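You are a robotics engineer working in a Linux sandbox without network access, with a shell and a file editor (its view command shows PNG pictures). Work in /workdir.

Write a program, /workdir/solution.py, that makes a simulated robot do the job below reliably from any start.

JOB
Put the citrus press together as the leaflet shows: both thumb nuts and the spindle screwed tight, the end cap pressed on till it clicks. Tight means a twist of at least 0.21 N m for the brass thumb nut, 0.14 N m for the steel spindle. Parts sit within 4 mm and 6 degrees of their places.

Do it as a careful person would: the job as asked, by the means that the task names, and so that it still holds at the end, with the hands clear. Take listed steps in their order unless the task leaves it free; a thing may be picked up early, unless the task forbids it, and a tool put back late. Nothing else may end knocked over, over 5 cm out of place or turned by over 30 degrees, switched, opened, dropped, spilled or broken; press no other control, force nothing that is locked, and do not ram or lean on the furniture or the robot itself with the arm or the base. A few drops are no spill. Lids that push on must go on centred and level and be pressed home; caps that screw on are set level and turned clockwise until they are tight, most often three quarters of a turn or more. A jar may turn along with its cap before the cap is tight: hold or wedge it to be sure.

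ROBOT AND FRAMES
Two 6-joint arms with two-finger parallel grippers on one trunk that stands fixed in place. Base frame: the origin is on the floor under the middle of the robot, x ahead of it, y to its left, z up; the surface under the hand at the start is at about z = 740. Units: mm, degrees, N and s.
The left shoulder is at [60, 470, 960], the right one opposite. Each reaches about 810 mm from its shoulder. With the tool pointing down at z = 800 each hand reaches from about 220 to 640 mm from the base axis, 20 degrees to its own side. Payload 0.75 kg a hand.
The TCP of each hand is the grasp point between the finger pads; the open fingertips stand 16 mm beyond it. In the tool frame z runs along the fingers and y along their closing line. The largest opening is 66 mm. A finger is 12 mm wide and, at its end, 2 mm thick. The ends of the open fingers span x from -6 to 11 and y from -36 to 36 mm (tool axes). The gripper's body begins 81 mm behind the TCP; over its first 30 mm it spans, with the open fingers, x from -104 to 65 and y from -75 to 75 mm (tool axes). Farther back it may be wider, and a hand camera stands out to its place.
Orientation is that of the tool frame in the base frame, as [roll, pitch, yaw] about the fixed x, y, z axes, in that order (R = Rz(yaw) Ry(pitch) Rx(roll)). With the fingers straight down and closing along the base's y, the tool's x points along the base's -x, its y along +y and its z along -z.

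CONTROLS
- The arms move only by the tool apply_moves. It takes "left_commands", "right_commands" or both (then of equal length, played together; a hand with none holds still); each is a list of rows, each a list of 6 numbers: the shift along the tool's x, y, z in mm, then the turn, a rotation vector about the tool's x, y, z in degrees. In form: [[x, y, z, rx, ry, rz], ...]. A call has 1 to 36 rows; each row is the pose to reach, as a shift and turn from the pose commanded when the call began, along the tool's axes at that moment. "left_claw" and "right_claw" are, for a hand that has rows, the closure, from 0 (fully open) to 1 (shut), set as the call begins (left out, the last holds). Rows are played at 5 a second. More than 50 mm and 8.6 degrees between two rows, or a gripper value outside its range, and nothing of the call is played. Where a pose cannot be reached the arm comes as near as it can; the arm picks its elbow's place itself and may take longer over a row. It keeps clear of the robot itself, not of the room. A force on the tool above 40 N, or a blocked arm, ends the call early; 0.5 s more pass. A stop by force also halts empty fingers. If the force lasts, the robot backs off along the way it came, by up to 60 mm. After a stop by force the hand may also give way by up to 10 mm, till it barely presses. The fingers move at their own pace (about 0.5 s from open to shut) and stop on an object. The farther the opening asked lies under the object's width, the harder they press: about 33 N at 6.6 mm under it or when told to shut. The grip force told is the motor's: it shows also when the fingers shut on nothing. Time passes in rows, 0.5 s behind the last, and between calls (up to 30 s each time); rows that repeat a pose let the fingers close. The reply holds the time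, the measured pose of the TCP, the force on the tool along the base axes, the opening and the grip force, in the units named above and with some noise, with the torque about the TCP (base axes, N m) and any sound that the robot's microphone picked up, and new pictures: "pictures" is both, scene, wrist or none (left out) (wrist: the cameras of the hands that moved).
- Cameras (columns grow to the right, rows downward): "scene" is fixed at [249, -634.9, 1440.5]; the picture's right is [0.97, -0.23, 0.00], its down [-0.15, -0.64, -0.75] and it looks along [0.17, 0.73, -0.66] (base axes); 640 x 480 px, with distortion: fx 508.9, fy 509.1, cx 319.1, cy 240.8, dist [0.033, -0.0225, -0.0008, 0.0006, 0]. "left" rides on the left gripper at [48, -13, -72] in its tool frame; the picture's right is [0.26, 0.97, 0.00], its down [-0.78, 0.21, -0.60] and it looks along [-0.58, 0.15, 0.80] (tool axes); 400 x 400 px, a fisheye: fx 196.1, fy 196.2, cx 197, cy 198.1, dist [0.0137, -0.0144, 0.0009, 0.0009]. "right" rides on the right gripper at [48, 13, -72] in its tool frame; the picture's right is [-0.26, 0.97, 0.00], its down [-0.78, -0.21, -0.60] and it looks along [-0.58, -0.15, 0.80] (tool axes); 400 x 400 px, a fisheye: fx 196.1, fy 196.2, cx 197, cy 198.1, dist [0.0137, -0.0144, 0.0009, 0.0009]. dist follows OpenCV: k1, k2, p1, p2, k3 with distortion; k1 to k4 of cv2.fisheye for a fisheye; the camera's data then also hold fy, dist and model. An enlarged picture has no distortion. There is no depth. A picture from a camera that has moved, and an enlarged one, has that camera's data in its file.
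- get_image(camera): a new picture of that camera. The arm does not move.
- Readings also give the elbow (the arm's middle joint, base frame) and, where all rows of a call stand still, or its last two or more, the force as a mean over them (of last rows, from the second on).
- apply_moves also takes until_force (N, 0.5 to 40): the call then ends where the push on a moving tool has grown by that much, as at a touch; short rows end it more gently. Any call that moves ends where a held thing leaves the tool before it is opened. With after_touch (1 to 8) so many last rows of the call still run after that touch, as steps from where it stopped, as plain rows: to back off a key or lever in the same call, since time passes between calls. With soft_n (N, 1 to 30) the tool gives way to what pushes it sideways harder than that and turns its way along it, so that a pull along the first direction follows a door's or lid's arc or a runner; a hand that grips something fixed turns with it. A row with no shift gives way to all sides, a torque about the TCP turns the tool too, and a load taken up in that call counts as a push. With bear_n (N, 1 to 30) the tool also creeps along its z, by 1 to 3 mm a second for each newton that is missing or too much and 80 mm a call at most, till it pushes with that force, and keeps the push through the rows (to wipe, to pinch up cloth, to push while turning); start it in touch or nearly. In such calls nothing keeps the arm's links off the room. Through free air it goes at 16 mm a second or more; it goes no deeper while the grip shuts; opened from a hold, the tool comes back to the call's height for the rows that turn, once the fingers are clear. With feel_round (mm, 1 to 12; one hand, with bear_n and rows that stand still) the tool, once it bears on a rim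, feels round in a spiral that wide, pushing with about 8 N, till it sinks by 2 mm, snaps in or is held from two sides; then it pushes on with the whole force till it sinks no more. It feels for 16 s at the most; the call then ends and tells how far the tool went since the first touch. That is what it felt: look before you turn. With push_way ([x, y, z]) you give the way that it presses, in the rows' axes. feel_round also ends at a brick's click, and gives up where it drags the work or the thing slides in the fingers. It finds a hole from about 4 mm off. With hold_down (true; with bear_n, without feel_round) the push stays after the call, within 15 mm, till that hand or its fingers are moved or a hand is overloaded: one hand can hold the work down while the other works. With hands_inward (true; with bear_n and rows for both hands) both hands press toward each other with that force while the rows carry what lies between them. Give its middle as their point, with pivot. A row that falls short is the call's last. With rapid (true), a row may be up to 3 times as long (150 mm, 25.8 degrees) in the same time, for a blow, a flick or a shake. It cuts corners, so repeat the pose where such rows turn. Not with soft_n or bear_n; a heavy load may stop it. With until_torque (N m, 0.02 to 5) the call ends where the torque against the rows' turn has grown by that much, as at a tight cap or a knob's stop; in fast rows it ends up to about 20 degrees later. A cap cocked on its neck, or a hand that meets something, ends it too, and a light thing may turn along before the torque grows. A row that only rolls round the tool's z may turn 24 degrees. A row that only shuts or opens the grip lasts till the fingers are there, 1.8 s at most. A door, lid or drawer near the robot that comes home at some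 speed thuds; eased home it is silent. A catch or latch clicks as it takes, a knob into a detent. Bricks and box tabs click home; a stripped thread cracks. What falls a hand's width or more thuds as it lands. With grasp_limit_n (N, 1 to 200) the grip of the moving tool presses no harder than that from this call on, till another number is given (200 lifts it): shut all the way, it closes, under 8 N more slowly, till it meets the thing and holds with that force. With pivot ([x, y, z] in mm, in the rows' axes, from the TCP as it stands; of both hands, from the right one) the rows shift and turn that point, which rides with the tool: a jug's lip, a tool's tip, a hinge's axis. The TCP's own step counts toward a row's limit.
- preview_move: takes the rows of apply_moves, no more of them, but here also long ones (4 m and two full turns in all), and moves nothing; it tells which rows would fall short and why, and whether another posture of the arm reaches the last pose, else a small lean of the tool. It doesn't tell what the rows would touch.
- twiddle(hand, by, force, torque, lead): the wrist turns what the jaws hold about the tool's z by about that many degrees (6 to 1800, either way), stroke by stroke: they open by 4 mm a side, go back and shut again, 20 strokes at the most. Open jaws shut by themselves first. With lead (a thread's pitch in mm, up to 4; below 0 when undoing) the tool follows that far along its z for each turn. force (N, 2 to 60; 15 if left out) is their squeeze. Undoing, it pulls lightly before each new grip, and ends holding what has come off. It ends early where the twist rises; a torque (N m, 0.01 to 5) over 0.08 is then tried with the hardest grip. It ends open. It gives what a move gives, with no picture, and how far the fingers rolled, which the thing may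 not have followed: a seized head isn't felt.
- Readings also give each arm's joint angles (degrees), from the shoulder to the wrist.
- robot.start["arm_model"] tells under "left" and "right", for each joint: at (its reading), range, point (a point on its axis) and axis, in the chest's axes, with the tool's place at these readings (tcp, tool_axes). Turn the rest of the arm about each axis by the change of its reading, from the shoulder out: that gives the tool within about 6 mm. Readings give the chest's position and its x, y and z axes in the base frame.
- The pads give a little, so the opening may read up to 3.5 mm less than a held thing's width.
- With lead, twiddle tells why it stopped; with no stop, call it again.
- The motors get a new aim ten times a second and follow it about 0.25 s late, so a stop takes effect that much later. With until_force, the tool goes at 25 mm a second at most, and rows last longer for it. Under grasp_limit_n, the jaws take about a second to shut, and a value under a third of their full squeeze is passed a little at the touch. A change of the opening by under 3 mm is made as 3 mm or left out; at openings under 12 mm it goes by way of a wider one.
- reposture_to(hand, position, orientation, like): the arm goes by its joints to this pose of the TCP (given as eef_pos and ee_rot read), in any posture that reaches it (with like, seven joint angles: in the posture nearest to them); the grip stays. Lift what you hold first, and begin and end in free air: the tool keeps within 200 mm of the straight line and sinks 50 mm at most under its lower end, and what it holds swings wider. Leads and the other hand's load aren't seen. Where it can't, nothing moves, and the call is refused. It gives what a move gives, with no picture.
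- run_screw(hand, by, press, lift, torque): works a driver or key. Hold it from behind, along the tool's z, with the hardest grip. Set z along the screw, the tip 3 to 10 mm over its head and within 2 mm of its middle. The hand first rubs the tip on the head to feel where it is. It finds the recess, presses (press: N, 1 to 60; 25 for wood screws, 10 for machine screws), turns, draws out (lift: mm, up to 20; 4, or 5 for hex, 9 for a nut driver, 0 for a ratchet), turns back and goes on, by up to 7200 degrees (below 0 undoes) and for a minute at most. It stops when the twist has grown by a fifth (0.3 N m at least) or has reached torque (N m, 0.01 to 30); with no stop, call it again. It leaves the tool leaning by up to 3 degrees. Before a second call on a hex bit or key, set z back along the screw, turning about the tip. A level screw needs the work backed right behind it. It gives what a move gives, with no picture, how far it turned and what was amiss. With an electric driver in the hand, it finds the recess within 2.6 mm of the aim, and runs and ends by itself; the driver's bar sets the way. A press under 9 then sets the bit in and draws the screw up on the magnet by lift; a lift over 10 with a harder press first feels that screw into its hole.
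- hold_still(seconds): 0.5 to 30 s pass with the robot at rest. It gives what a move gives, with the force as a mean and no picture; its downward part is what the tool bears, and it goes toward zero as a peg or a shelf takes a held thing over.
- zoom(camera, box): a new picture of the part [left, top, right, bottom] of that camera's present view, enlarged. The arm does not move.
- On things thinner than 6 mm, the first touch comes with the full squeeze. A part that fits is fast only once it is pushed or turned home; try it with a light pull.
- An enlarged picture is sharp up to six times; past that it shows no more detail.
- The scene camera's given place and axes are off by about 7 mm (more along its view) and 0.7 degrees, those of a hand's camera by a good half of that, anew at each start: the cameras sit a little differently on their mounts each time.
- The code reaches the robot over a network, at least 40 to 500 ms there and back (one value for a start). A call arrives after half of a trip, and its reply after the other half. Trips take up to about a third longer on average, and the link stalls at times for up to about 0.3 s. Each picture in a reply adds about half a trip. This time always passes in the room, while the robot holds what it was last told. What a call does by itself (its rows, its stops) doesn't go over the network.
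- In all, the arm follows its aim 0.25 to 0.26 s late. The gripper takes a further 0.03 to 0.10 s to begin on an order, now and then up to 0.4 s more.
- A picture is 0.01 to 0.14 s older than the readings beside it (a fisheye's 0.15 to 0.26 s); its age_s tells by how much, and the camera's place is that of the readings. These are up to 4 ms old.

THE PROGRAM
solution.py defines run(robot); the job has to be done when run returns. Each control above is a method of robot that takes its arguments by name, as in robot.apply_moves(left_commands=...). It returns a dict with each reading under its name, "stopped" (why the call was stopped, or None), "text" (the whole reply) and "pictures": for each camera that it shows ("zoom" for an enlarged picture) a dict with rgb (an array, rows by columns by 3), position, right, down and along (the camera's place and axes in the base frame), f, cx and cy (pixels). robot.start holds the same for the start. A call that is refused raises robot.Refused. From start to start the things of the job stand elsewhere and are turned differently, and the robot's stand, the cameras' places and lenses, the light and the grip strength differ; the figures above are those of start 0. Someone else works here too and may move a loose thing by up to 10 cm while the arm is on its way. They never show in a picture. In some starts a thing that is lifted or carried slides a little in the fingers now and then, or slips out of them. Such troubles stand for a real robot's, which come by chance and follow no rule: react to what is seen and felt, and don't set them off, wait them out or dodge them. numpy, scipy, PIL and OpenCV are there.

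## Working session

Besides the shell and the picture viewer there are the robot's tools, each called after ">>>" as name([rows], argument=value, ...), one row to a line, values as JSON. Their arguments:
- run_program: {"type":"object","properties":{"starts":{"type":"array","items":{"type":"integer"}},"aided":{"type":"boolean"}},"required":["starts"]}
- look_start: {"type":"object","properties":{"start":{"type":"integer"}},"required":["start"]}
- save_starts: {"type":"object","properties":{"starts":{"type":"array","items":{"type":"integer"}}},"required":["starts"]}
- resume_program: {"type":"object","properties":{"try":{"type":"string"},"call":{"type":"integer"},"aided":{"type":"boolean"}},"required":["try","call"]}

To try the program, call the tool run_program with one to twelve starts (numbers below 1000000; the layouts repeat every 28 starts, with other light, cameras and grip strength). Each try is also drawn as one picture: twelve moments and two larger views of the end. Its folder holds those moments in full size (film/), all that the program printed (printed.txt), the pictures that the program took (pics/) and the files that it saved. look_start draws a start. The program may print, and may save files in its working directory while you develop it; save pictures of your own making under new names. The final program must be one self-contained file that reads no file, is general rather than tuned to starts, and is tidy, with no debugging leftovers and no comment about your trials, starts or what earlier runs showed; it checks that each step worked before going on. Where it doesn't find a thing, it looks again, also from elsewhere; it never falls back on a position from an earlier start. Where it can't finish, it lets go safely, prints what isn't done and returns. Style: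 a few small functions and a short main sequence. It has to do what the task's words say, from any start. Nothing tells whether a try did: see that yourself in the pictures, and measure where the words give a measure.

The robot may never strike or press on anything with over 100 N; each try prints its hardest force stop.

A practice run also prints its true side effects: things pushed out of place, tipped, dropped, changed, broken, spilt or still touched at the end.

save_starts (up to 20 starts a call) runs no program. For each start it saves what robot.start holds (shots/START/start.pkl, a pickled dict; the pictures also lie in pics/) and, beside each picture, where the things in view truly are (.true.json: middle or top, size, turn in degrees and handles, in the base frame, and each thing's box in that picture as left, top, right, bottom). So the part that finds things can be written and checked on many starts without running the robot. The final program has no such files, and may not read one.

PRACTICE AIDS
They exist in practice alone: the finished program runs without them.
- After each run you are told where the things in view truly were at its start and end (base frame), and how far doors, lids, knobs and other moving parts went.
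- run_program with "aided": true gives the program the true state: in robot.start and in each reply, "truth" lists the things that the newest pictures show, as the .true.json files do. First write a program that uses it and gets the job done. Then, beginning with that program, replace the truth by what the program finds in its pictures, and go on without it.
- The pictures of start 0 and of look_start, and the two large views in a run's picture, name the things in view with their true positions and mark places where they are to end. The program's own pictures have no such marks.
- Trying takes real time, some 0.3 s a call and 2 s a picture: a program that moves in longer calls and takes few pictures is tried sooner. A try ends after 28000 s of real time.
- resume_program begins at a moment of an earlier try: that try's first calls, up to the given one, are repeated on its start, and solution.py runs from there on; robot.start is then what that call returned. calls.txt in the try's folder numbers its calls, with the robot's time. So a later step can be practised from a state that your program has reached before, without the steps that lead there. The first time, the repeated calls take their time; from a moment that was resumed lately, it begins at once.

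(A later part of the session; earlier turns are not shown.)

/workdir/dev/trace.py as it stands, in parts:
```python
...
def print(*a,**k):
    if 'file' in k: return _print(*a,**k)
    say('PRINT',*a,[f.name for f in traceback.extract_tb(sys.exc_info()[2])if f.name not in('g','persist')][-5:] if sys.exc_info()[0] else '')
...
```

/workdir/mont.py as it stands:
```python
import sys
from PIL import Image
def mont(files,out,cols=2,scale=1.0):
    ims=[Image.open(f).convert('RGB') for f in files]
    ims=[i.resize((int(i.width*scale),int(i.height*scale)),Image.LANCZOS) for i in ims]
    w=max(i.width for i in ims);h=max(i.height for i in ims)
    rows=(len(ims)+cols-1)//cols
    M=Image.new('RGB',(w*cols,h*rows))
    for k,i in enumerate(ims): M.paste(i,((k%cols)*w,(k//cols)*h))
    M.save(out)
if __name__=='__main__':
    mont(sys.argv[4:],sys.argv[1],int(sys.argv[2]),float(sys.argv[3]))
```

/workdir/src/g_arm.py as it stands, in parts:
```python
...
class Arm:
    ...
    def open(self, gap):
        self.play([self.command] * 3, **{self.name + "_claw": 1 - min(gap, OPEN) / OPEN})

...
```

```bash
cd /workdir; cut -c1-220 runs/022_start1/dbg.txt | head -120
```

```text
   0.0 #568   cal l 568 base 0.74 n398 s0.7
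   0.0 #569   cal r 569 base 0.81 n417 s1.0
   0.0 #569 base(411,122,0) sleev(433,175,20) bridg(296,346,0) sleev(391,68,20) brack(538,312,0) cap(307,101,0) rack(503,-168,0) dish(412,121,14) reame(312,-246,0) plate(379,326,0) cone(350,-37,-0) nut(545,165,0) sieve(2
   0.0 #569 PICK bracket left [538. 312.] -> [411. 122. 845.] tilt 33 cost 5.8
 727.5 #572   look l r91 bracket 0.89 n394 s1.4
 729.5 #573     go l by [ -1.1  -1.3 -77.7] err [ 0.3  0.2 -0.5] 0.35 F [-4. -0.  1.] 
 729.5 #574   look l r91 bracket 0.84 n360 s1.1
 731.0 #575     go l by [ -0.3   0.1 -13.2] err [ 0.1 -0.3 -0.7] 0.11 F [1. 1. 1.] 
 734.2 #577     go l by [ 0.  0. 15.] err [-0.1  0.7 -2. ] 0.12 F [ 5.  0. -5.] 
 735.8 #578     go l by [ 0.5 -0.4 78.9] err [ 0.   0.5 -2.1] 0.25 F [ 1. -0. -4.] 
 735.8 #579   look l r91 X bracket 0.26 n366 s3.9
 735.8 #580   look l r105 bracket 0.99 n317 s1.5; plate 0.76 n149 s0.9; nut 0.74 n46 s0.4
 735.8 #580   held gap 57.8 in hand [  7.51  -0.6   -1.79   0.57 -30.1   -0.64]
 739.6 #582   look r r32 X base 0.13 n234 s0.2; X bracket 0.39 n551 s4.3
 739.6 #583   look r r32 X base 0.13 n86 s0.7; X bracket 0.44 n513 s3.6
 739.6 #584   look l r32 X base 0.03 n207 s0.5; X bracket 0.07 n1089 s0.7
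 739.6 #585   look l r32 X base 0.05 n168 s0.7; X bracket 0.11 n676 s1.0
 739.6 #586   look l r91 X base 0.22 n267 s1.7; X bracket 0.17 n292 s0.8
 739.6 #587   look l r105 X base 0.23 n265 s1.6; X sleeve 0.24 n33 s2.9; X sleeve 0.20 n20 s0.7; bracket 0.87 n298 s3.5
 746.3 #588     go l by [ -3.9   2.5 -34.7] err [3.5 0.5 1.9] 0.64 F [ 5. -3.  2.] 
 746.3 #589   look r r32 X base 0.10 n209 s1.5; X bracket 0.39 n610 s3.2
 746.3 #590   look r r32 X base 0.11 n144 s1.6; X bracket 0.38 n621 s3.3
 746.3 #591   look l r32 X base 0.11 n97 s1.7; bracket 0.58 n1122 s1.3
 746.3 #592   look l r32 X base 0.10 n219 s1.7; bracket 0.69 n693 s3.8
 750.5 #593     go l by [-3.2 -2.2 -6.2] err [3.3 0.8 2.1] 0.84 F [ 9. -4. -0.] 
 751.5 #594     go l by [-3.3 -0.8 -2.1] err [2.5 0.6 1.6] 0.73 F [ 7. -2. -0.] 
 752.6 #595     go l by [-2.5 -0.6 -1.6] err [1.9 0.6 0.9] 0.96 F [ 6. -2.  3.] 
 753.6 #596     go l by [-1.9 -0.6 -0.9] err [0.6 0.6 1.1] 0.35 F [ 1. -1.  2.] 
 755.5 #597     go l by [ -0.6  -0.6 -12.1] err [ 1.5 -3.  10.4] 1.52 F [ 6. -3. 12.] T
 755.5 #597  WIGGLE bracket offset [ 5.12 12.34  1.04] [-2.34 -3.45 11.32]
 761.4 #598     follow l 25 to [-18.  28.  85. -56.  84. 103.] dq [-0.5 -0.8 -0.4 -0.9 -0.1 -1. ]
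 761.4 #598     go l by [ -1.5   3.  -10.4] err [-0.7 -5.2  9.9] 0.89 F [ 2. -3.  5.] T
 761.4 #598  wiggled bracket offset [ 5.64 11.21  0.75] [-5.19 -1.72 10.55]
 761.4 #599   look r r32 X base 0.06 n178 s1.0; X bracket 0.36 n611 s3.2
 761.4 #600   look r r32 X base 0.07 n119 s1.1; X bracket 0.34 n630 s3.0
 761.4 #601   look l r32 X base 0.09 n154 s2.5; bracket 0.90 n1105 s1.4
 761.4 #602   look l r32 X base 0.08 n214 s2.5; bracket 0.61 n691 s2.6
 765.8 #603     go l by [1.  5.2 2.1] err [-2.3 -3.2 -0.7] 0.56 F [ 4. -5. -5.] T
 765.8 #604   look r r32 X base 0.06 n198 s1.4; X bracket 0.33 n598 s3.1
 765.8 #605   look r r32 X base 0.09 n138 s2.1; X bracket 0.34 n610 s3.0
 765.8 #606   look l r32 X base 0.13 n96 s0.3; bracket 0.93 n1080 s1.8
 765.8 #607   look l r32 X base 0.12 n225 s2.5; bracket 0.80 n672 s1.9
 769.6 #608     go l by [ 2.5  2.3 -3.7] err [-0.6 -1.4  0.8] 1.05 F [ 7. -4.  6.] 
 770.7 #609     go l by [ 0.6  1.4 -0.8] err [-0.8 -1.5  0.8] 0.76 F [ 1. -3.  3.] 
 771.8 #610     go l by [ 0.8  1.5 -0.8] err [-0.9 -1.5  0.8] 0.48 F [ 0. -4.  2.] 
 772.8 #611     go l by [ 0.9  1.5 -0.8] err [-0.8 -1.6  0.8] 0.43 F [ 0. -2.  0.] 
 774.5 #612     go l by [  0.8   1.6 -11.8] err [ 2.8 -2.7 11.3] 1.44 F [ 7. -3. 14.] T
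 774.5 #612  WIGGLE bracket offset [ 6.19 12.55  0.63] [-1.55 -4.7  11.91]
 780.4 #613     follow l 25 to [-19.  27.  85. -56.  83. 103.] dq [-0.6  0.  -0.1  0.7  0.3  0.3]
 780.4 #613     go l by [ -2.8   2.7 -11.3] err [-4.  -2.3 -1.1] 1.36 F [-2.  0. -1.] T
 780.4 #613  wiggled bracket offset [ 6.4  -1.07  0.49] [-3.58  4.03 -1.56]
 780.4 #614   look r r32 base 0.62 n215 s1.8; X bracket 0.30 n570 s1.0
 780.4 #615   look r r32 base 0.66 n145 s0.9; X bracket 0.29 n571 s1.0
 780.4 #616   look l r32 X base 0.40 n279 s2.3; bracket 0.96 n1070 s2.7
 780.4 #617   look l r32 X base 0.38 n235 s1.8; bracket 0.90 n677 s1.0
 780.4 #617  gate 235 bracket offset [ 7.56 -3.68  2.08] [-4.62  4.44 -4.74]
 784.6 #618     go l by [  4.4   3.2 -15.9] err [-1.9 -3.8  5.2] 1.28 F [ 0.  0. 14.] T
 784.6 #619   look r r32 base 0.71 n230 s0.6; X bracket 0.27 n553 s1.2
 784.6 #620   look r r32 base 0.70 n180 s0.4; X bracket 0.28 n537 s1.8
 784.6 #621   look l r32 X base 0.29 n296 s1.8; X bracket 0.88 n689 s5.8
 784.6 #622   look l r32 X base 0.36 n252 s2.6; X bracket 0.86 n513 s5.4
 784.6 #623   look l r91 X base 0.40 n181 s2.8; sleeve 0.65 n29 s0.4; X bracket 0.87 n251 s5.2
 784.6 #624   look l r105 X base 0.42 n163 s1.0; sleeve 0.78 n28 s0.3; bracket 0.87 n236 s1.1
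 790.5 #625     go l by [  4.5   7.9 -10.2] err [-4.2 -7.7  7.8] 1.58 F [ 1. -2. 13.] 
 791.5 #626     go l by [ 4.2  7.7 -7.8] err [-4.2 -7.7  7.2] 1.47 F [-1. -3. 14.] 
 792.6 #627     go l by [ 4.2  7.7 -7.2] err [-4.2 -7.7  6.9] 1.33 F [-0. -4. 13.] 
 793.7 #628     go l by [ 4.2  7.7 -6.9] err [-4.3 -7.8  6.7] 1.25 F [-3. -4. 14.] 
 795.9 #629     go l by [  4.3   7.8 -17.7] err [-5.  -9.5  9.6] 2.02 F [-3. -3. 17.] T
 795.9 #629  WIGGLE bracket offset [11.35 12.26  1.61] [-10.75   2.46  10.92]
 801.8 #630     follow l 25 to [-19.  28.  89. -54.  78. 110.] dq [-1.1  0.3 -0.2  0.7  0.6 -0.2]
 801.8 #630     go l by [ 5.   9.5 -9.6] err [-7.4 -5.3 -2.7] 1.94 F [-4. -3. -2.] T
 801.8 #630  wiggled bracket offset [11.41 -2.71  0.75] [-7.56  6.76 -3.16]
 801.8 #631   look r r32 base 0.57 n278 s1.5; X bracket 0.20 n540 s1.9
 801.8 #632   look r r32 base 0.55 n218 s1.1; X bracket 0.19 n527 s1.6
 801.8 #633   look l r32 X base 0.25 n345 s2.5; X bracket 0.14 n811 s3.0
 801.8 #634   look l r32 base 0.50 n325 s2.7; X bracket 0.04 n476 s0.6
 801.8 #635   look l r91 base 0.61 n222 s1.4; sleeve 0.66 n35 s0.3; X bracket 0.09 n232 s0.7
 801.8 #636   look l r105 base 0.61 n212 s1.0; sleeve 0.62 n32 s0.2; bracket 0.86 n242 s3.2
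 809.0 #637     go l by [ 9.3 10.6  3.9] err [-10.9  -8.9  -5.3] 1.64 F [ 3. -6. -3.] T
 809.0 #638   look r r32 base 0.76 n203 s1.0; X bracket 0.25 n505 s2.4
 809.0 #639   look r r32 base 0.71 n145 s0.8; X bracket 0.24 n507 s2.3
 809.0 #640   look l r32 X base 0.36 n190 s1.6; bracket 0.95 n958 s2.9
 809.0 #641   look l r32 base 0.48 n231 s1.3; bracket 0.90 n560 s0.9
 812.9 #642     go l by [11.2  8.3  2.2] err [-10.   -7.2  -5.3] 2.24 F [-7. -1. -2.] 
 814.2 #643     go l by [10.   7.2  5.3] err [-7.8 -8.9 -2.7] 1.41 F [-4. -4. -6.] 
 815.5 #644     go l by [7.8 8.9 2.7] err [-7.8 -8.9 -2.3] 1.51 F [-0. -7. -4.] 
 816.5 #645     go l by [7.8 8.9 2.3] err [-7.8 -8.8 -1.7] 1.33 F [ 3. -6. -3.] 
 818.4 #646     go l by [ 7.8  8.8 -9.3] err [-8.9 -8.6 -3.1] 1.37 F [-2. -4.  2.] T
 818.4 #647   look r r32 base 0.74 n285 s0.9; X bracket 0.33 n461 s4.0
 818.4 #648   look r r32 base 0.71 n212 s1.4; X bracket 0.34 n484 s4.0
 818.4 #649   look l r32 X base 0.44 n263 s1.5; bracket 0.92 n717 s0.4
 818.4 #650   look l r32 base 0.48 n255 s1.2; bracket 0.84 n453 s0.4
 818.4 #650  gate 206.5 bracket offset [14.85 -8.8   0.97] [-12.45   6.89  -9.23]
 823.7 #651     go l by [  9.8   9.7 -85.9] err [-6.9 -9.8 14.8] 1.59 F [-16.   7.  24.] T
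 826.5 #652 apply_moves STOPPED stopped in row 10 (left hand): the force on the tool passed its limit at 42 N (the readings are from after the stop); the commanded pose is now the measured one
 826.5 #652 PRINT Trouble: stopped in row 10 (left hand): the force on the tool passed its limit at 42 N (the readings are from after the stop); the commanded pose is now the measured one ['go', 'go', 'follow', 'follow',
 829.7 #654     go l by [ 0.  0. 15.] err [4.1 0.7 9.9] 1.49 F [ 0. -0. -2.] 
 832.1 #655     go l by [  9.1   6.4 143.1] err [-1.7 -0.8  0. ] 0.27 F [ 0. -1. -3.] 
 836.9 #659   cal l 659 base 0.66 n445 s1.0
 836.9 #660   cal r 660 base 0.80 n415 s0.9
 842.3 #662   cal l 662 base 0.73 n419 s0.6
 846.2 #670   cal l 670 X base 0.59 n98 s1.0
 850.5 #678   cal l 678 base 0.78 n215 s0.5
 854.8 #686   cal l 686 base 0.79 n185 s0.6
 860.6 #693     follow l 16 to [  3. -23. 119. -35.  77.  80.] dq [ 0.2 -0.3  0.2  0.4 -0.2 -0.1]
 864.4 #694     follow r 15 to [52. 17. 61. -3. 97. 32.] dq [ 0.2  0.2 -0.3  0.2  0.3 -0. ]
 864.4 #695   cal r 695 base 0.88 n137 s0.9
 868.2 #703   cal r 703 base 0.66 n373 s0.6
 872.6 #711   cal r 711 X base 0.59 n192 s1.6
 876.9 #719   cal r 719 base 0.83 n189 s0.9
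 883.2 #726     follow r 18 to [ 28. -16. 115.  37.  56. -63.] dq [ 0.3  0.1 -0.3 -0.5 -0.1  0.6]
 883.2 #726 base(411,122,0) sleev(431,176,20) bridg(296,346,0) sleev(390,68,20) cap(313,100,-0) rack(503,-168,0) dish(411,121,14) reame(313,-246,0) plate(379,325,0) cone(350,-37,-0) nut(544,165,-0) sieve(293,-161,-0) bea
 883.2 #726 PRINT Trouble: the bracket was not found ['put_in', 'fetch']
 892.8 #729   cal l 729 base 0.68 n444 s0.9
 892.8 #730   cal r 730 base 0.79 n421 s1.0
 898.1 #732   cal l 732 base 0.77 n318 s0.8
 902.4 #743   cal l 743 X base 0.59 n111 s1.2
 906.5 #750   cal l 750 base 0.98 n72 s0.8
 910.4 #756   cal l 756 base 0.71 n256 s0.8
 916.4 #763     follow l 16 to [  3. -23. 118. -35.  77.  80.] dq [-0.1  0.3 -0.5  0.5  0.1 -0.1]
```

View /workdir/runs/022_start1/film.png

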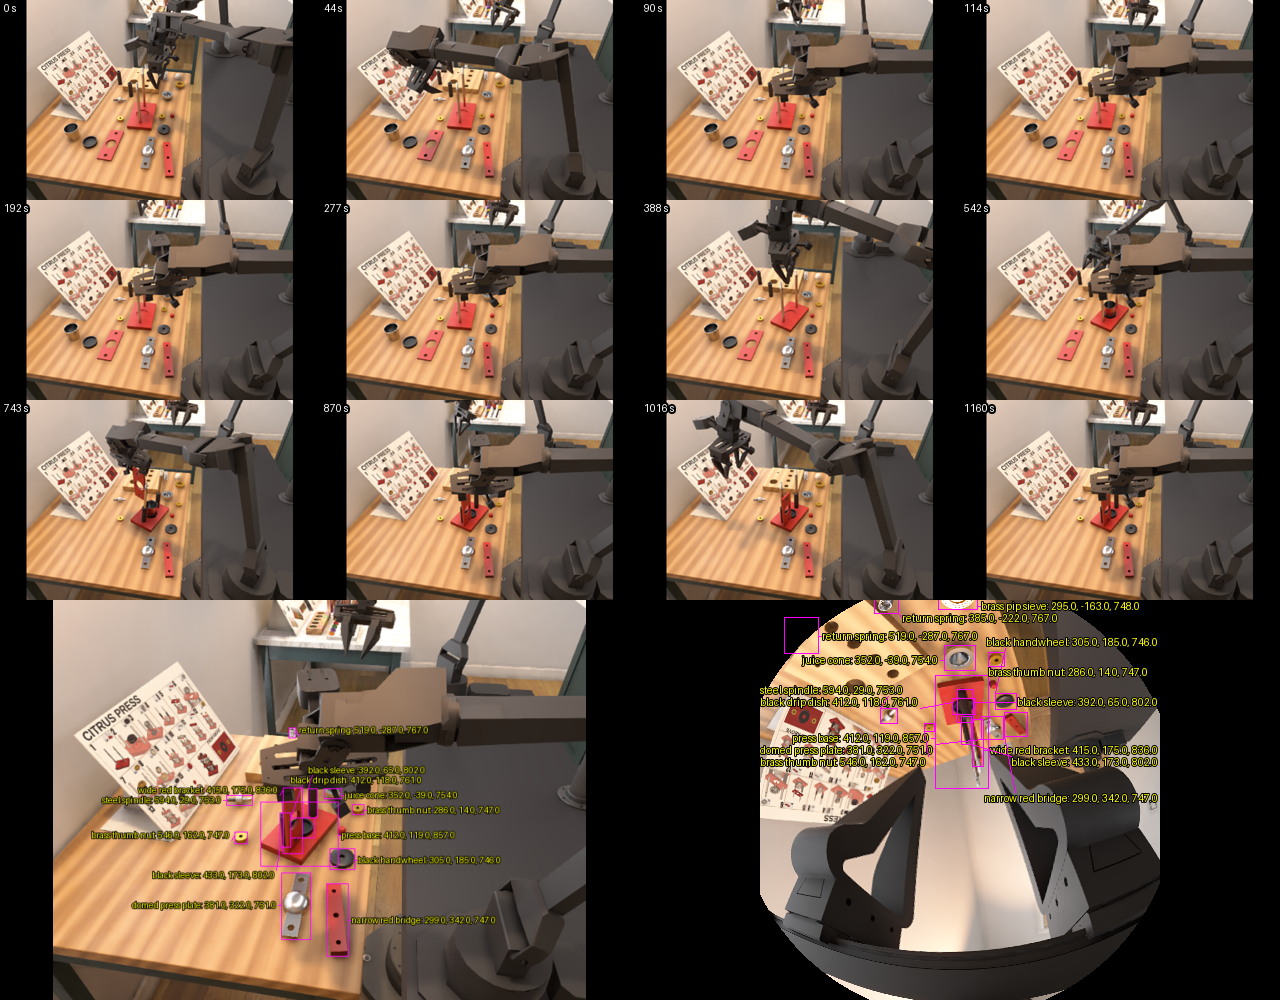

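```bash
cd /workdir; python3 mont.py v/a.png 4 0.62 runs/022_start1/v05{74,79,80,82,84,86,87,89,91,92}.jpg runs/022_start1/v06{01,14}.jpg; python3 -c "
from PIL import Image; print(Image.open('/workdir/v/a.png').size)"
```

```text
(992, 744)
```

View /workdir/v/a.png

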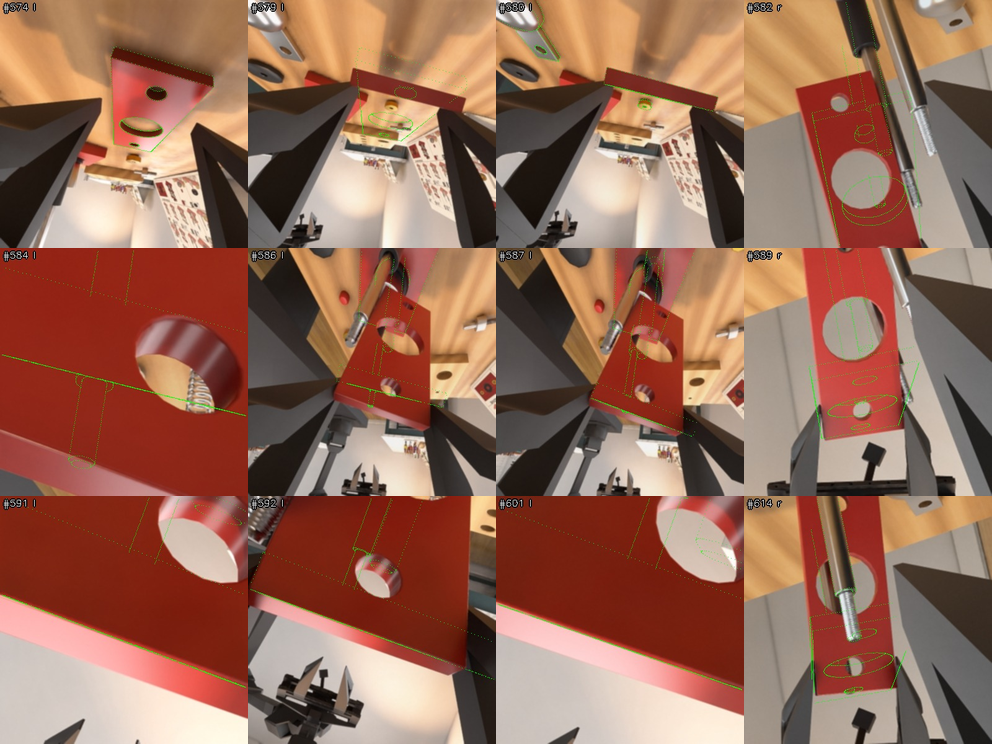

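```bash
cd /workdir; sed -n 131,325p runs/021_start1/dbg.txt | grep -v "cal \|follow" | cut -c1-170 | sed -n 1,130p
```

```text
 415.4 #383 PICK drip dish left [627. 318.] -> [410. 122. 754.] tilt 45 cost 5.6
 432.9 #387   look l r51 dish 0.78 n334 s1.9; beaker 0.71 n89 s0.8
 435.0 #388     go l by [ -1.4  -0.5 -75.2] err [-1.4 -0.7 -0.9] 0.25 F [-2.  1.  2.] 
 435.0 #389   look l r51 bracket 0.73 n50 s1.1; dish 0.88 n344 s1.0; beaker 0.65 n66 s1.4
 436.9 #390     go l by [  0.5   0.8 -14.6] err [-2.1 -0.6 -1.1] 0.49 F [-4.  0.  2.] 
 437.9 #391     go l by [2.1 0.6 1.1] err [-1.5  0.2 -1.4] 0.37 F [-3.  0.  1.] 
 439.0 #392     go l by [ 1.5 -0.2  1.4] err [-0.8 -0.1 -0.8] 0.24 F [-2. -0.  1.] 
 442.1 #394     go l by [ 0.  0. 15.] err [-0.2 -0.4  0.5] 0.14 F [ 5. -1. -4.] 
 443.8 #395     go l by [ 0.1  0.7 74.6] err [-0.6 -0.2  0.5] 0.32 F [ 0. -1. -3.] 
 443.8 #396   look l r51 dish 0.67 n322 s1.1; beaker 0.56 n91 s0.7
 443.8 #396   held gap 55.1 in hand [ 1.45  0.2  -0.9   0.13  0.18 -0.13]
 451.3 #398   look r r39 base 0.72 n206 s1.0; dish 0.83 n181 s0.8
 451.3 #399   look l r39 dish 0.69 n533 s1.2
 457.2 #400     go l by [  -1.3   -0.6 -230.5] err [-0.6  0.6  0.2] 0.25 F [-2.  2.  2.] 
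 457.2 #401   look r r39 base 0.79 n523 s1.8; dish 0.86 n128 s0.8
 457.2 #402   look l r39 base 0.77 n237 s4.1; dish 0.67 n540 s2.1
 459.3 #403     go l by [-1.5 -1.5 -2.4] err [1.2 0.5 0.6] 0.48 F [0. 0. 1.] 
 460.3 #404     go l by [-1.3 -0.6 -0.6] err [-0.6  2.1 -1.1] 0.72 F [-2.  2.  0.] 
 461.4 #405     go l by [ 0.5 -2.1  1.1] err [-0.4  1.5 -0.1] 0.46 F [-2.  2.  2.] 
 462.5 #406     go l by [ 0.4 -1.5  0.1] err [-0.2  1.  -0.3] 0.40 F [-2.  2.  1.] 
 464.1 #407     go l by [  0.1  -1.  -10.7] err [-0.   0.2  0.6] 0.09 F [-2.  3.  3.] T
 464.1 #408   look r r39 base 0.84 n467 s1.2; dish 0.91 n98 s0.6
 464.1 #409   look l r39 base 0.63 n198 s2.1; dish 0.81 n460 s1.0
 464.1 #409  gate 20 drip dish offset [ 1.38 -5.67  0.38] [ 1.06 -0.89 -5.67]
 466.3 #410     go l by [-1.1 -0.6 -2.3] err [ 1.3 -0.4  2. ] 0.42 F [-1.  2.  7.] T
 466.3 #411   look r r39 base 0.85 n450 s0.9; dish 0.93 n97 s0.8
 466.3 #412   look l r39 base 0.73 n217 s3.1; dish 0.79 n460 s1.7
 470.7 #414     go l by [ 0.  0. 25.] err [-0.6 -0.5 -0.2] 0.45 F [ 2. -3. -3.] 
 474.0 #415     go l by [  1.3   2.3 221.6] err [-2.6  0.4  1.3] 0.44 F [ 0.  0. -2.] 
 479.9 #417   look l r53 base 0.83 n700 s1.4; dish 0.87 n237 s0.4
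 479.9 #418   look r r53 base 0.88 n551 s0.8; dish 0.91 n169 s0.7
 479.9 #418 DONE drip dish offset [ 1.38 -0.74  0.12] [-0.77 -1.15 -0.74]
 479.9 #418 CHECKPOINT dish
 479.9 #418 PICK beaker left [707. 300.] -> [410. 122. 757.] tilt 50 cost 4.3
 487.6 #421   look l r59 beaker 0.78 n210 s0.9
 489.6 #422     go l by [ -0.7  -0.9 -68.6] err [-0.9  0.7 -2.2] 0.44 F [-0. -0.  2.] 
 489.6 #423   look l r59 beaker 0.77 n174 s1.2
 491.3 #424     go l by [  0.6  -0.8 -20.8] err [ 0.4  0.4 -0.5] 0.28 F [-4.  1.  2.] 
 494.4 #426     go l by [ 0.  0. 15.] err [-0.5 -0.1 -2.4] 0.25 F [ 5. -1. -5.] 
 496.1 #427     go l by [-0.5 -0.3 78.3] err [ 0.   1.4 -2. ] 0.47 F [-0. -0. -4.] 
 496.1 #428   look l r59 beaker 0.84 n242 s0.5
 496.1 #428   held gap 54.4 in hand [ 0.25  0.05  0.07 -0.22 -0.69  0.26]
 501.5 #430   look r r38 base 0.66 n209 s1.3; beaker 0.89 n226 s0.6
 501.5 #431   look l r38 base 0.78 n147 s1.7; beaker 0.76 n151 s0.5
 507.1 #432     go l by [   0.6    0.  -222.3] err [-1.1 -0.8  0.4] 0.72 F [ 2. -0.  1.] 
 507.1 #433   look r r38 base 0.80 n523 s1.1; dish 0.89 n121 s0.5; beaker 0.71 n153 s0.6
 507.1 #434   look l r38 base 0.62 n338 s2.9; dish 0.87 n223 s3.3; beaker 0.92 n151 s2.3
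 509.3 #435     go l by [ 0.6  0.2 -2.7] err [-0.9 -0.  -0.9] 0.28 F [-2.  3.  0.] 
 510.3 #436     go l by [ 0.9 -0.   0.9] err [-1.1 -0.7 -0.4] 0.15 F [-2.  1. -1.] 
 511.4 #437     go l by [1.1 0.7 0.4] err [-0.9 -0.6 -0.3] 0.10 F [ 1. -1. -2.] 
 512.5 #438     go l by [0.9 0.6 0.3] err [-0.4 -0.2 -0.1] 0.13 F [ 2. -2. -4.] 
 514.1 #439     go l by [  0.3   0.2 -10.9] err [-1.1  0.6 -2.2] 0.36 F [-0.  1.  0.] T
 514.1 #440   look r r38 base 0.79 n503 s0.9; dish 0.93 n99 s0.8; beaker 0.67 n127 s0.4
 514.1 #441   look l r38 base 0.72 n306 s2.3; dish 0.93 n211 s3.2; beaker 0.75 n106 s1.3
 514.1 #441  gate 29 beaker offset [ 0.26 -8.41  0.08] [ 0.1   0.24 -8.41]
 516.5 #442     go l by [ 0.1 -0.1 -5.6] err [0.4 0.3 3.2] 0.30 F [-3.  3.  7.] T
 516.5 #443   look r r38 base 0.78 n500 s0.9; dish 0.86 n101 s0.8; beaker 0.70 n123 s0.6
 516.5 #444   look l r38 base 0.79 n310 s2.6; dish 0.89 n221 s3.3; beaker 0.74 n107 s1.4
 520.9 #446     go l by [ 0.  0. 25.] err [-0.9 -0.8  0.9] 0.43 F [ 0. -1. -3.] 
 524.0 #447     go l by [ -1.3   2.1 217.7] err [0.2 0.8 1.8] 0.49 F [-0. -1. -2.] 
 529.9 #449   look l r61 base 0.82 n636 s1.4; dish 0.90 n140 s1.6; beaker 0.96 n253 s0.4
 529.9 #450   look r r61 base 0.82 n546 s0.8; dish 0.91 n109 s0.6; beaker 0.76 n198 s1.1; handwheel 0.75 n57 s1.5
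 529.9 #450 DONE beaker offset [0.27 0.5  0.23] [-0.26 -0.08  0.5 ]
 529.9 #450 CHECKPOINT beaker
 529.9 #450 PICK sleeve right [547. -26.] -> [390.  68. 759.] tilt 62 cost 3.5
 543.6 #453   look r r55 sleeve 0.92 n186 s1.9; X rack 0.42 n69 s1.5; spindle 0.62 n28 s1.0
 546.0 #454     go r by [ -2.5   4.  -55.2] err [ 3.4 -1.   0.9] 0.52 F [-2. -2.  2.] 
 546.0 #455   look r r55 sleeve 0.95 n134 s1.8; rack 0.75 n195 s2.4; spindle 0.46 n23 s0.6
 547.6 #456     go r by [-4.2 -0.2  0.6] err [ 1.8 -2.   0.4] 0.25 F [ 4.  4. -4.] 
 548.6 #457     go r by [-1.8  2.  -0.4] err [ 0.4 -2.1 -0.7] 0.28 F [ 4.  1. -1.] 
 549.7 #458     go r by [-0.4  2.1  0.7] err [-0.4 -0.4 -0.7] 0.08 F [-3. -3.  1.] 
 551.6 #459     go r by [  0.4   0.4 -33.2] err [-2.1 -0.9 -0.4] 0.39 F [-2. -4.  2.] 
 552.7 #460     go r by [2.1 0.9 0.4] err [ 0.1 -1.2 -1.5] 0.30 F [-3. -3.  2.] 
 553.7 #461     go r by [-0.1  1.2  1.5] err [ 0.6 -1.6 -1.8] 0.44 F [ 0.  0. -1.] 
 554.8 #462     go r by [-0.6  1.6  1.8] err [ 0.  -0.9 -1.1] 0.23 F [ 1.  1. -2.] 
 555.9 #463     go r by [-0.   0.9  1.1] err [-0.6 -0.3 -0.2] 0.26 F [-0. -0. -3.] 
 559.0 #465     go r by [ 0.  0. 15.] err [-1.6 -1.5 -2.3] 0.15 F [ 3.  2. -3.] 
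 560.8 #466     go r by [ 1.1  1.4 74.2] err [0.9 0.1 2.3] 0.46 F [ 3.  2. -3.] 
 560.8 #467   look r r55 sleeve 0.96 n120 s1.2
 560.8 #467   held gap 20.9 in hand [ 0.71 -0.27 -1.13 -0.05 -0.5   0.09]
 566.8 #469   look l r30 base 0.80 n110 s1.8; sleeve 0.90 n121 s1.3
 566.8 #470   look r r30 base 0.83 n340 s3.3; sleeve 0.97 n107 s0.4
 568.9 #471     go r by [  0.6  -1.3 -15.7] err [ 1.6 -1.5 -4.1] 0.71 F [-1. -2. -1.] 
 568.9 #472   look l r30 base 0.80 n134 s1.3; sleeve 0.91 n116 s0.7
 568.9 #473   look r r30 base 0.85 n290 s1.6; sleeve 0.97 n109 s0.5
 570.8 #474     go r by [-1.1  1.7  1.5] err [ 2.2 -1.3 -4.4] 1.00 F [-0. -2. -0.] 
 571.8 #475     go r by [-2.2  1.4  4.4] err [ 0.9 -0.6 -2.7] 0.52 F [ 3.  4. -1.] 
 572.9 #476     go r by [-0.9  0.7  2.7] err [1.4 0.4 2.9] 0.33 F [ 0.  0. -2.] 
 574.0 #477     go r by [-1.4 -0.3 -2.9] err [ 0.7 -0.2  1. ] 0.39 F [ 2.  4. -1.] 
 575.8 #478     go r by [ -0.7   0.3 -12. ] err [-0.1 -0.2 -0.1] 0.18 F [0. 0. 0.] T
 575.8 #479   look l r30 base 0.85 n121 s0.6; sleeve 0.90 n117 s0.7
 575.8 #480   look r r30 base 0.83 n283 s1.4; sleeve 0.95 n109 s0.6
 575.8 #480  gate 235 sleeve offset [ 1.27 -8.01  0.35] [-0.94  0.86 -8.01]
 577.9 #481     go r by [  0.7   0.3 -13.6] err [-0.4 -0.6  0. ] 0.38 F [-0.  1.  1.] T
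 577.9 #482   look l r30 base 0.87 n124 s0.5; sleeve 0.92 n115 s0.9
 577.9 #483   look r r30 base 0.89 n275 s1.7; sleeve 0.97 n112 s0.5
 579.8 #484     go r by [ 0.8  0.8 -2.7] err [-1.4  0.3 -0.2] 0.14 F [0. 0. 2.] 
 580.8 #485     go r by [ 1.4 -0.3  0.2] err [-1.9  0.8 -0.9] 0.35 F [-1. -3. -0.] 
 581.9 #486     go r by [ 1.9 -0.8  0.9] err [-0.4  0.3 -0.9] 0.34 F [1. 3. 1.] 
 583.6 #487     go r by [  0.4  -0.3 -10.1] err [ 0.6 -0.7 -0.1] 0.43 F [0. 1. 2.] T
 583.6 #488   look l r30 base 0.93 n101 s0.6; sleeve 0.93 n114 s1.1
 583.6 #489   look r r30 base 0.91 n263 s1.1; sleeve 0.98 n112 s0.4
 583.6 #489  gate 206.5 sleeve offset [ 1.09 -7.19  0.29] [-1.06 -0.24 -7.19]
 588.2 #490     go r by [  -1.1    1.1 -173.4] err [-0.2  0.6  4.1] 0.49 F [-0. -3.  2.] T
 590.1 #491     go r by [  0.2  -0.7 -13.1] err [-0.   1.7  5.3] 0.70 F [-3. -5.  6.] T
 590.1 #492   look l r30 base 0.77 n435 s1.6; sleeve 0.81 n95 s1.0; dish 0.91 n139 s1.2; beaker 0.96 n252 s0.6
 590.1 #493   look r r30 base 0.69 n207 s1.9; sleeve 0.77 n111 s0.8; dish 0.98 n50 s2.3
 594.5 #495     go r by [ 0.  0. 25.] err [-0.1 -2.1 -2.5] 0.56 F [ 1.  3. -4.] 
 597.8 #496     go r by [  1.1   3.4 220.1] err [1.1 1.5 0.8] 0.53 F [ 1.  1. -3.] 
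 602.7 #498   look l r57 base 0.72 n336 s2.5; sleeve 0.89 n106 s1.1; cap 0.96 n27 s0.9; dish 0.92 n150 s1.5; beaker 0.96 n266 s0.9
 602.7 #499   look r r57 base 0.83 n429 s1.3; sleeve 0.73 n149 s0.7; cap 0.62 n81 s1.1; dish 0.92 n92 s0.7; beaker 0.71 n177 s0.8
 602.7 #499 DONE sleeve offset [0.55 0.34 0.21] [ 0.53 -0.12  0.34]
 602.7 #499 CHECKPOINT sleeve-
 602.7 #499 PICK sleeve right [ 642. -130.] -> [270.  75. 740.] tilt 35 cost 2.3
 614.7 #502   look r r55 sleeve 0.88 n161 s0.7; rack 0.94 n265 s0.7
 616.6 #503     go r by [  1.6   2.5 -57.2] err [-0.7 -1.5 -3.9] 0.56 F [1. 1. 1.] 
 616.6 #504   look r r55 sleeve 0.88 n163 s0.6; rack 0.74 n286 s2.9
 618.4 #505     go r by [0.2 1.  5.1] err [ 0.1  0.6 -1. ] 0.09 F [ 7.  4. -2.] 
 620.1 #506     go r by [ -0.1  -0.6 -30.6] err [-2.4 -3.  -1.6] 0.40 F [1. 0. 1.] 
 621.2 #507     go r by [2.4 3.  1.6] err [-1.6 -0.9 -2.1] 0.64 F [-6. -3.  2.] 
 622.2 #508     go r by [1.6 0.9 2.1] err [-0.7 -1.  -1.7] 0.36 F [2. 2. 0.] 
 623.3 #509     go r by [0.7 1.  1.7] err [-0.1 -0.   1. ] 0.19 F [ 4.  2. -2.] 
 626.4 #511     go r by [ 0.  0. 15.] err [0.1 0.4 2. ] 0.39 F [ 1.  1. -4.] 
 628.1 #512     go r by [-0.1 -0.8 69.6] err [-0.5  1.3  0.9] 0.17 F [ 2.  0. -1.] 
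 628.1 #513   look r r55 sleeve 0.83 n146 s1.1
 628.1 #513   held gap 20.5 in hand [ 0.22 -0.38 -1.3  -0.36 -0.03  0.25]
 635.2 #515   look r r55 base 0.67 n251 s1.1; sleeve 0.81 n158 s0.7
 637.4 #516     go r by [  2.6   0.1 -74.9] err [-1.1  0.5 -0.1] 0.21 F [-0.  1.  2.] 
 637.4 #517   look r r55 base 0.73 n158 s2.1; sleeve 0.87 n157 s0.5; cap 0.73 n74 s1.0; nut 0.69 n26 s1.1
 639.0 #518     go r by [ 1.  -0.2 -5.5] err [-0.3  0.6  1.1] 0.28 F [0. 1. 2.] 
```

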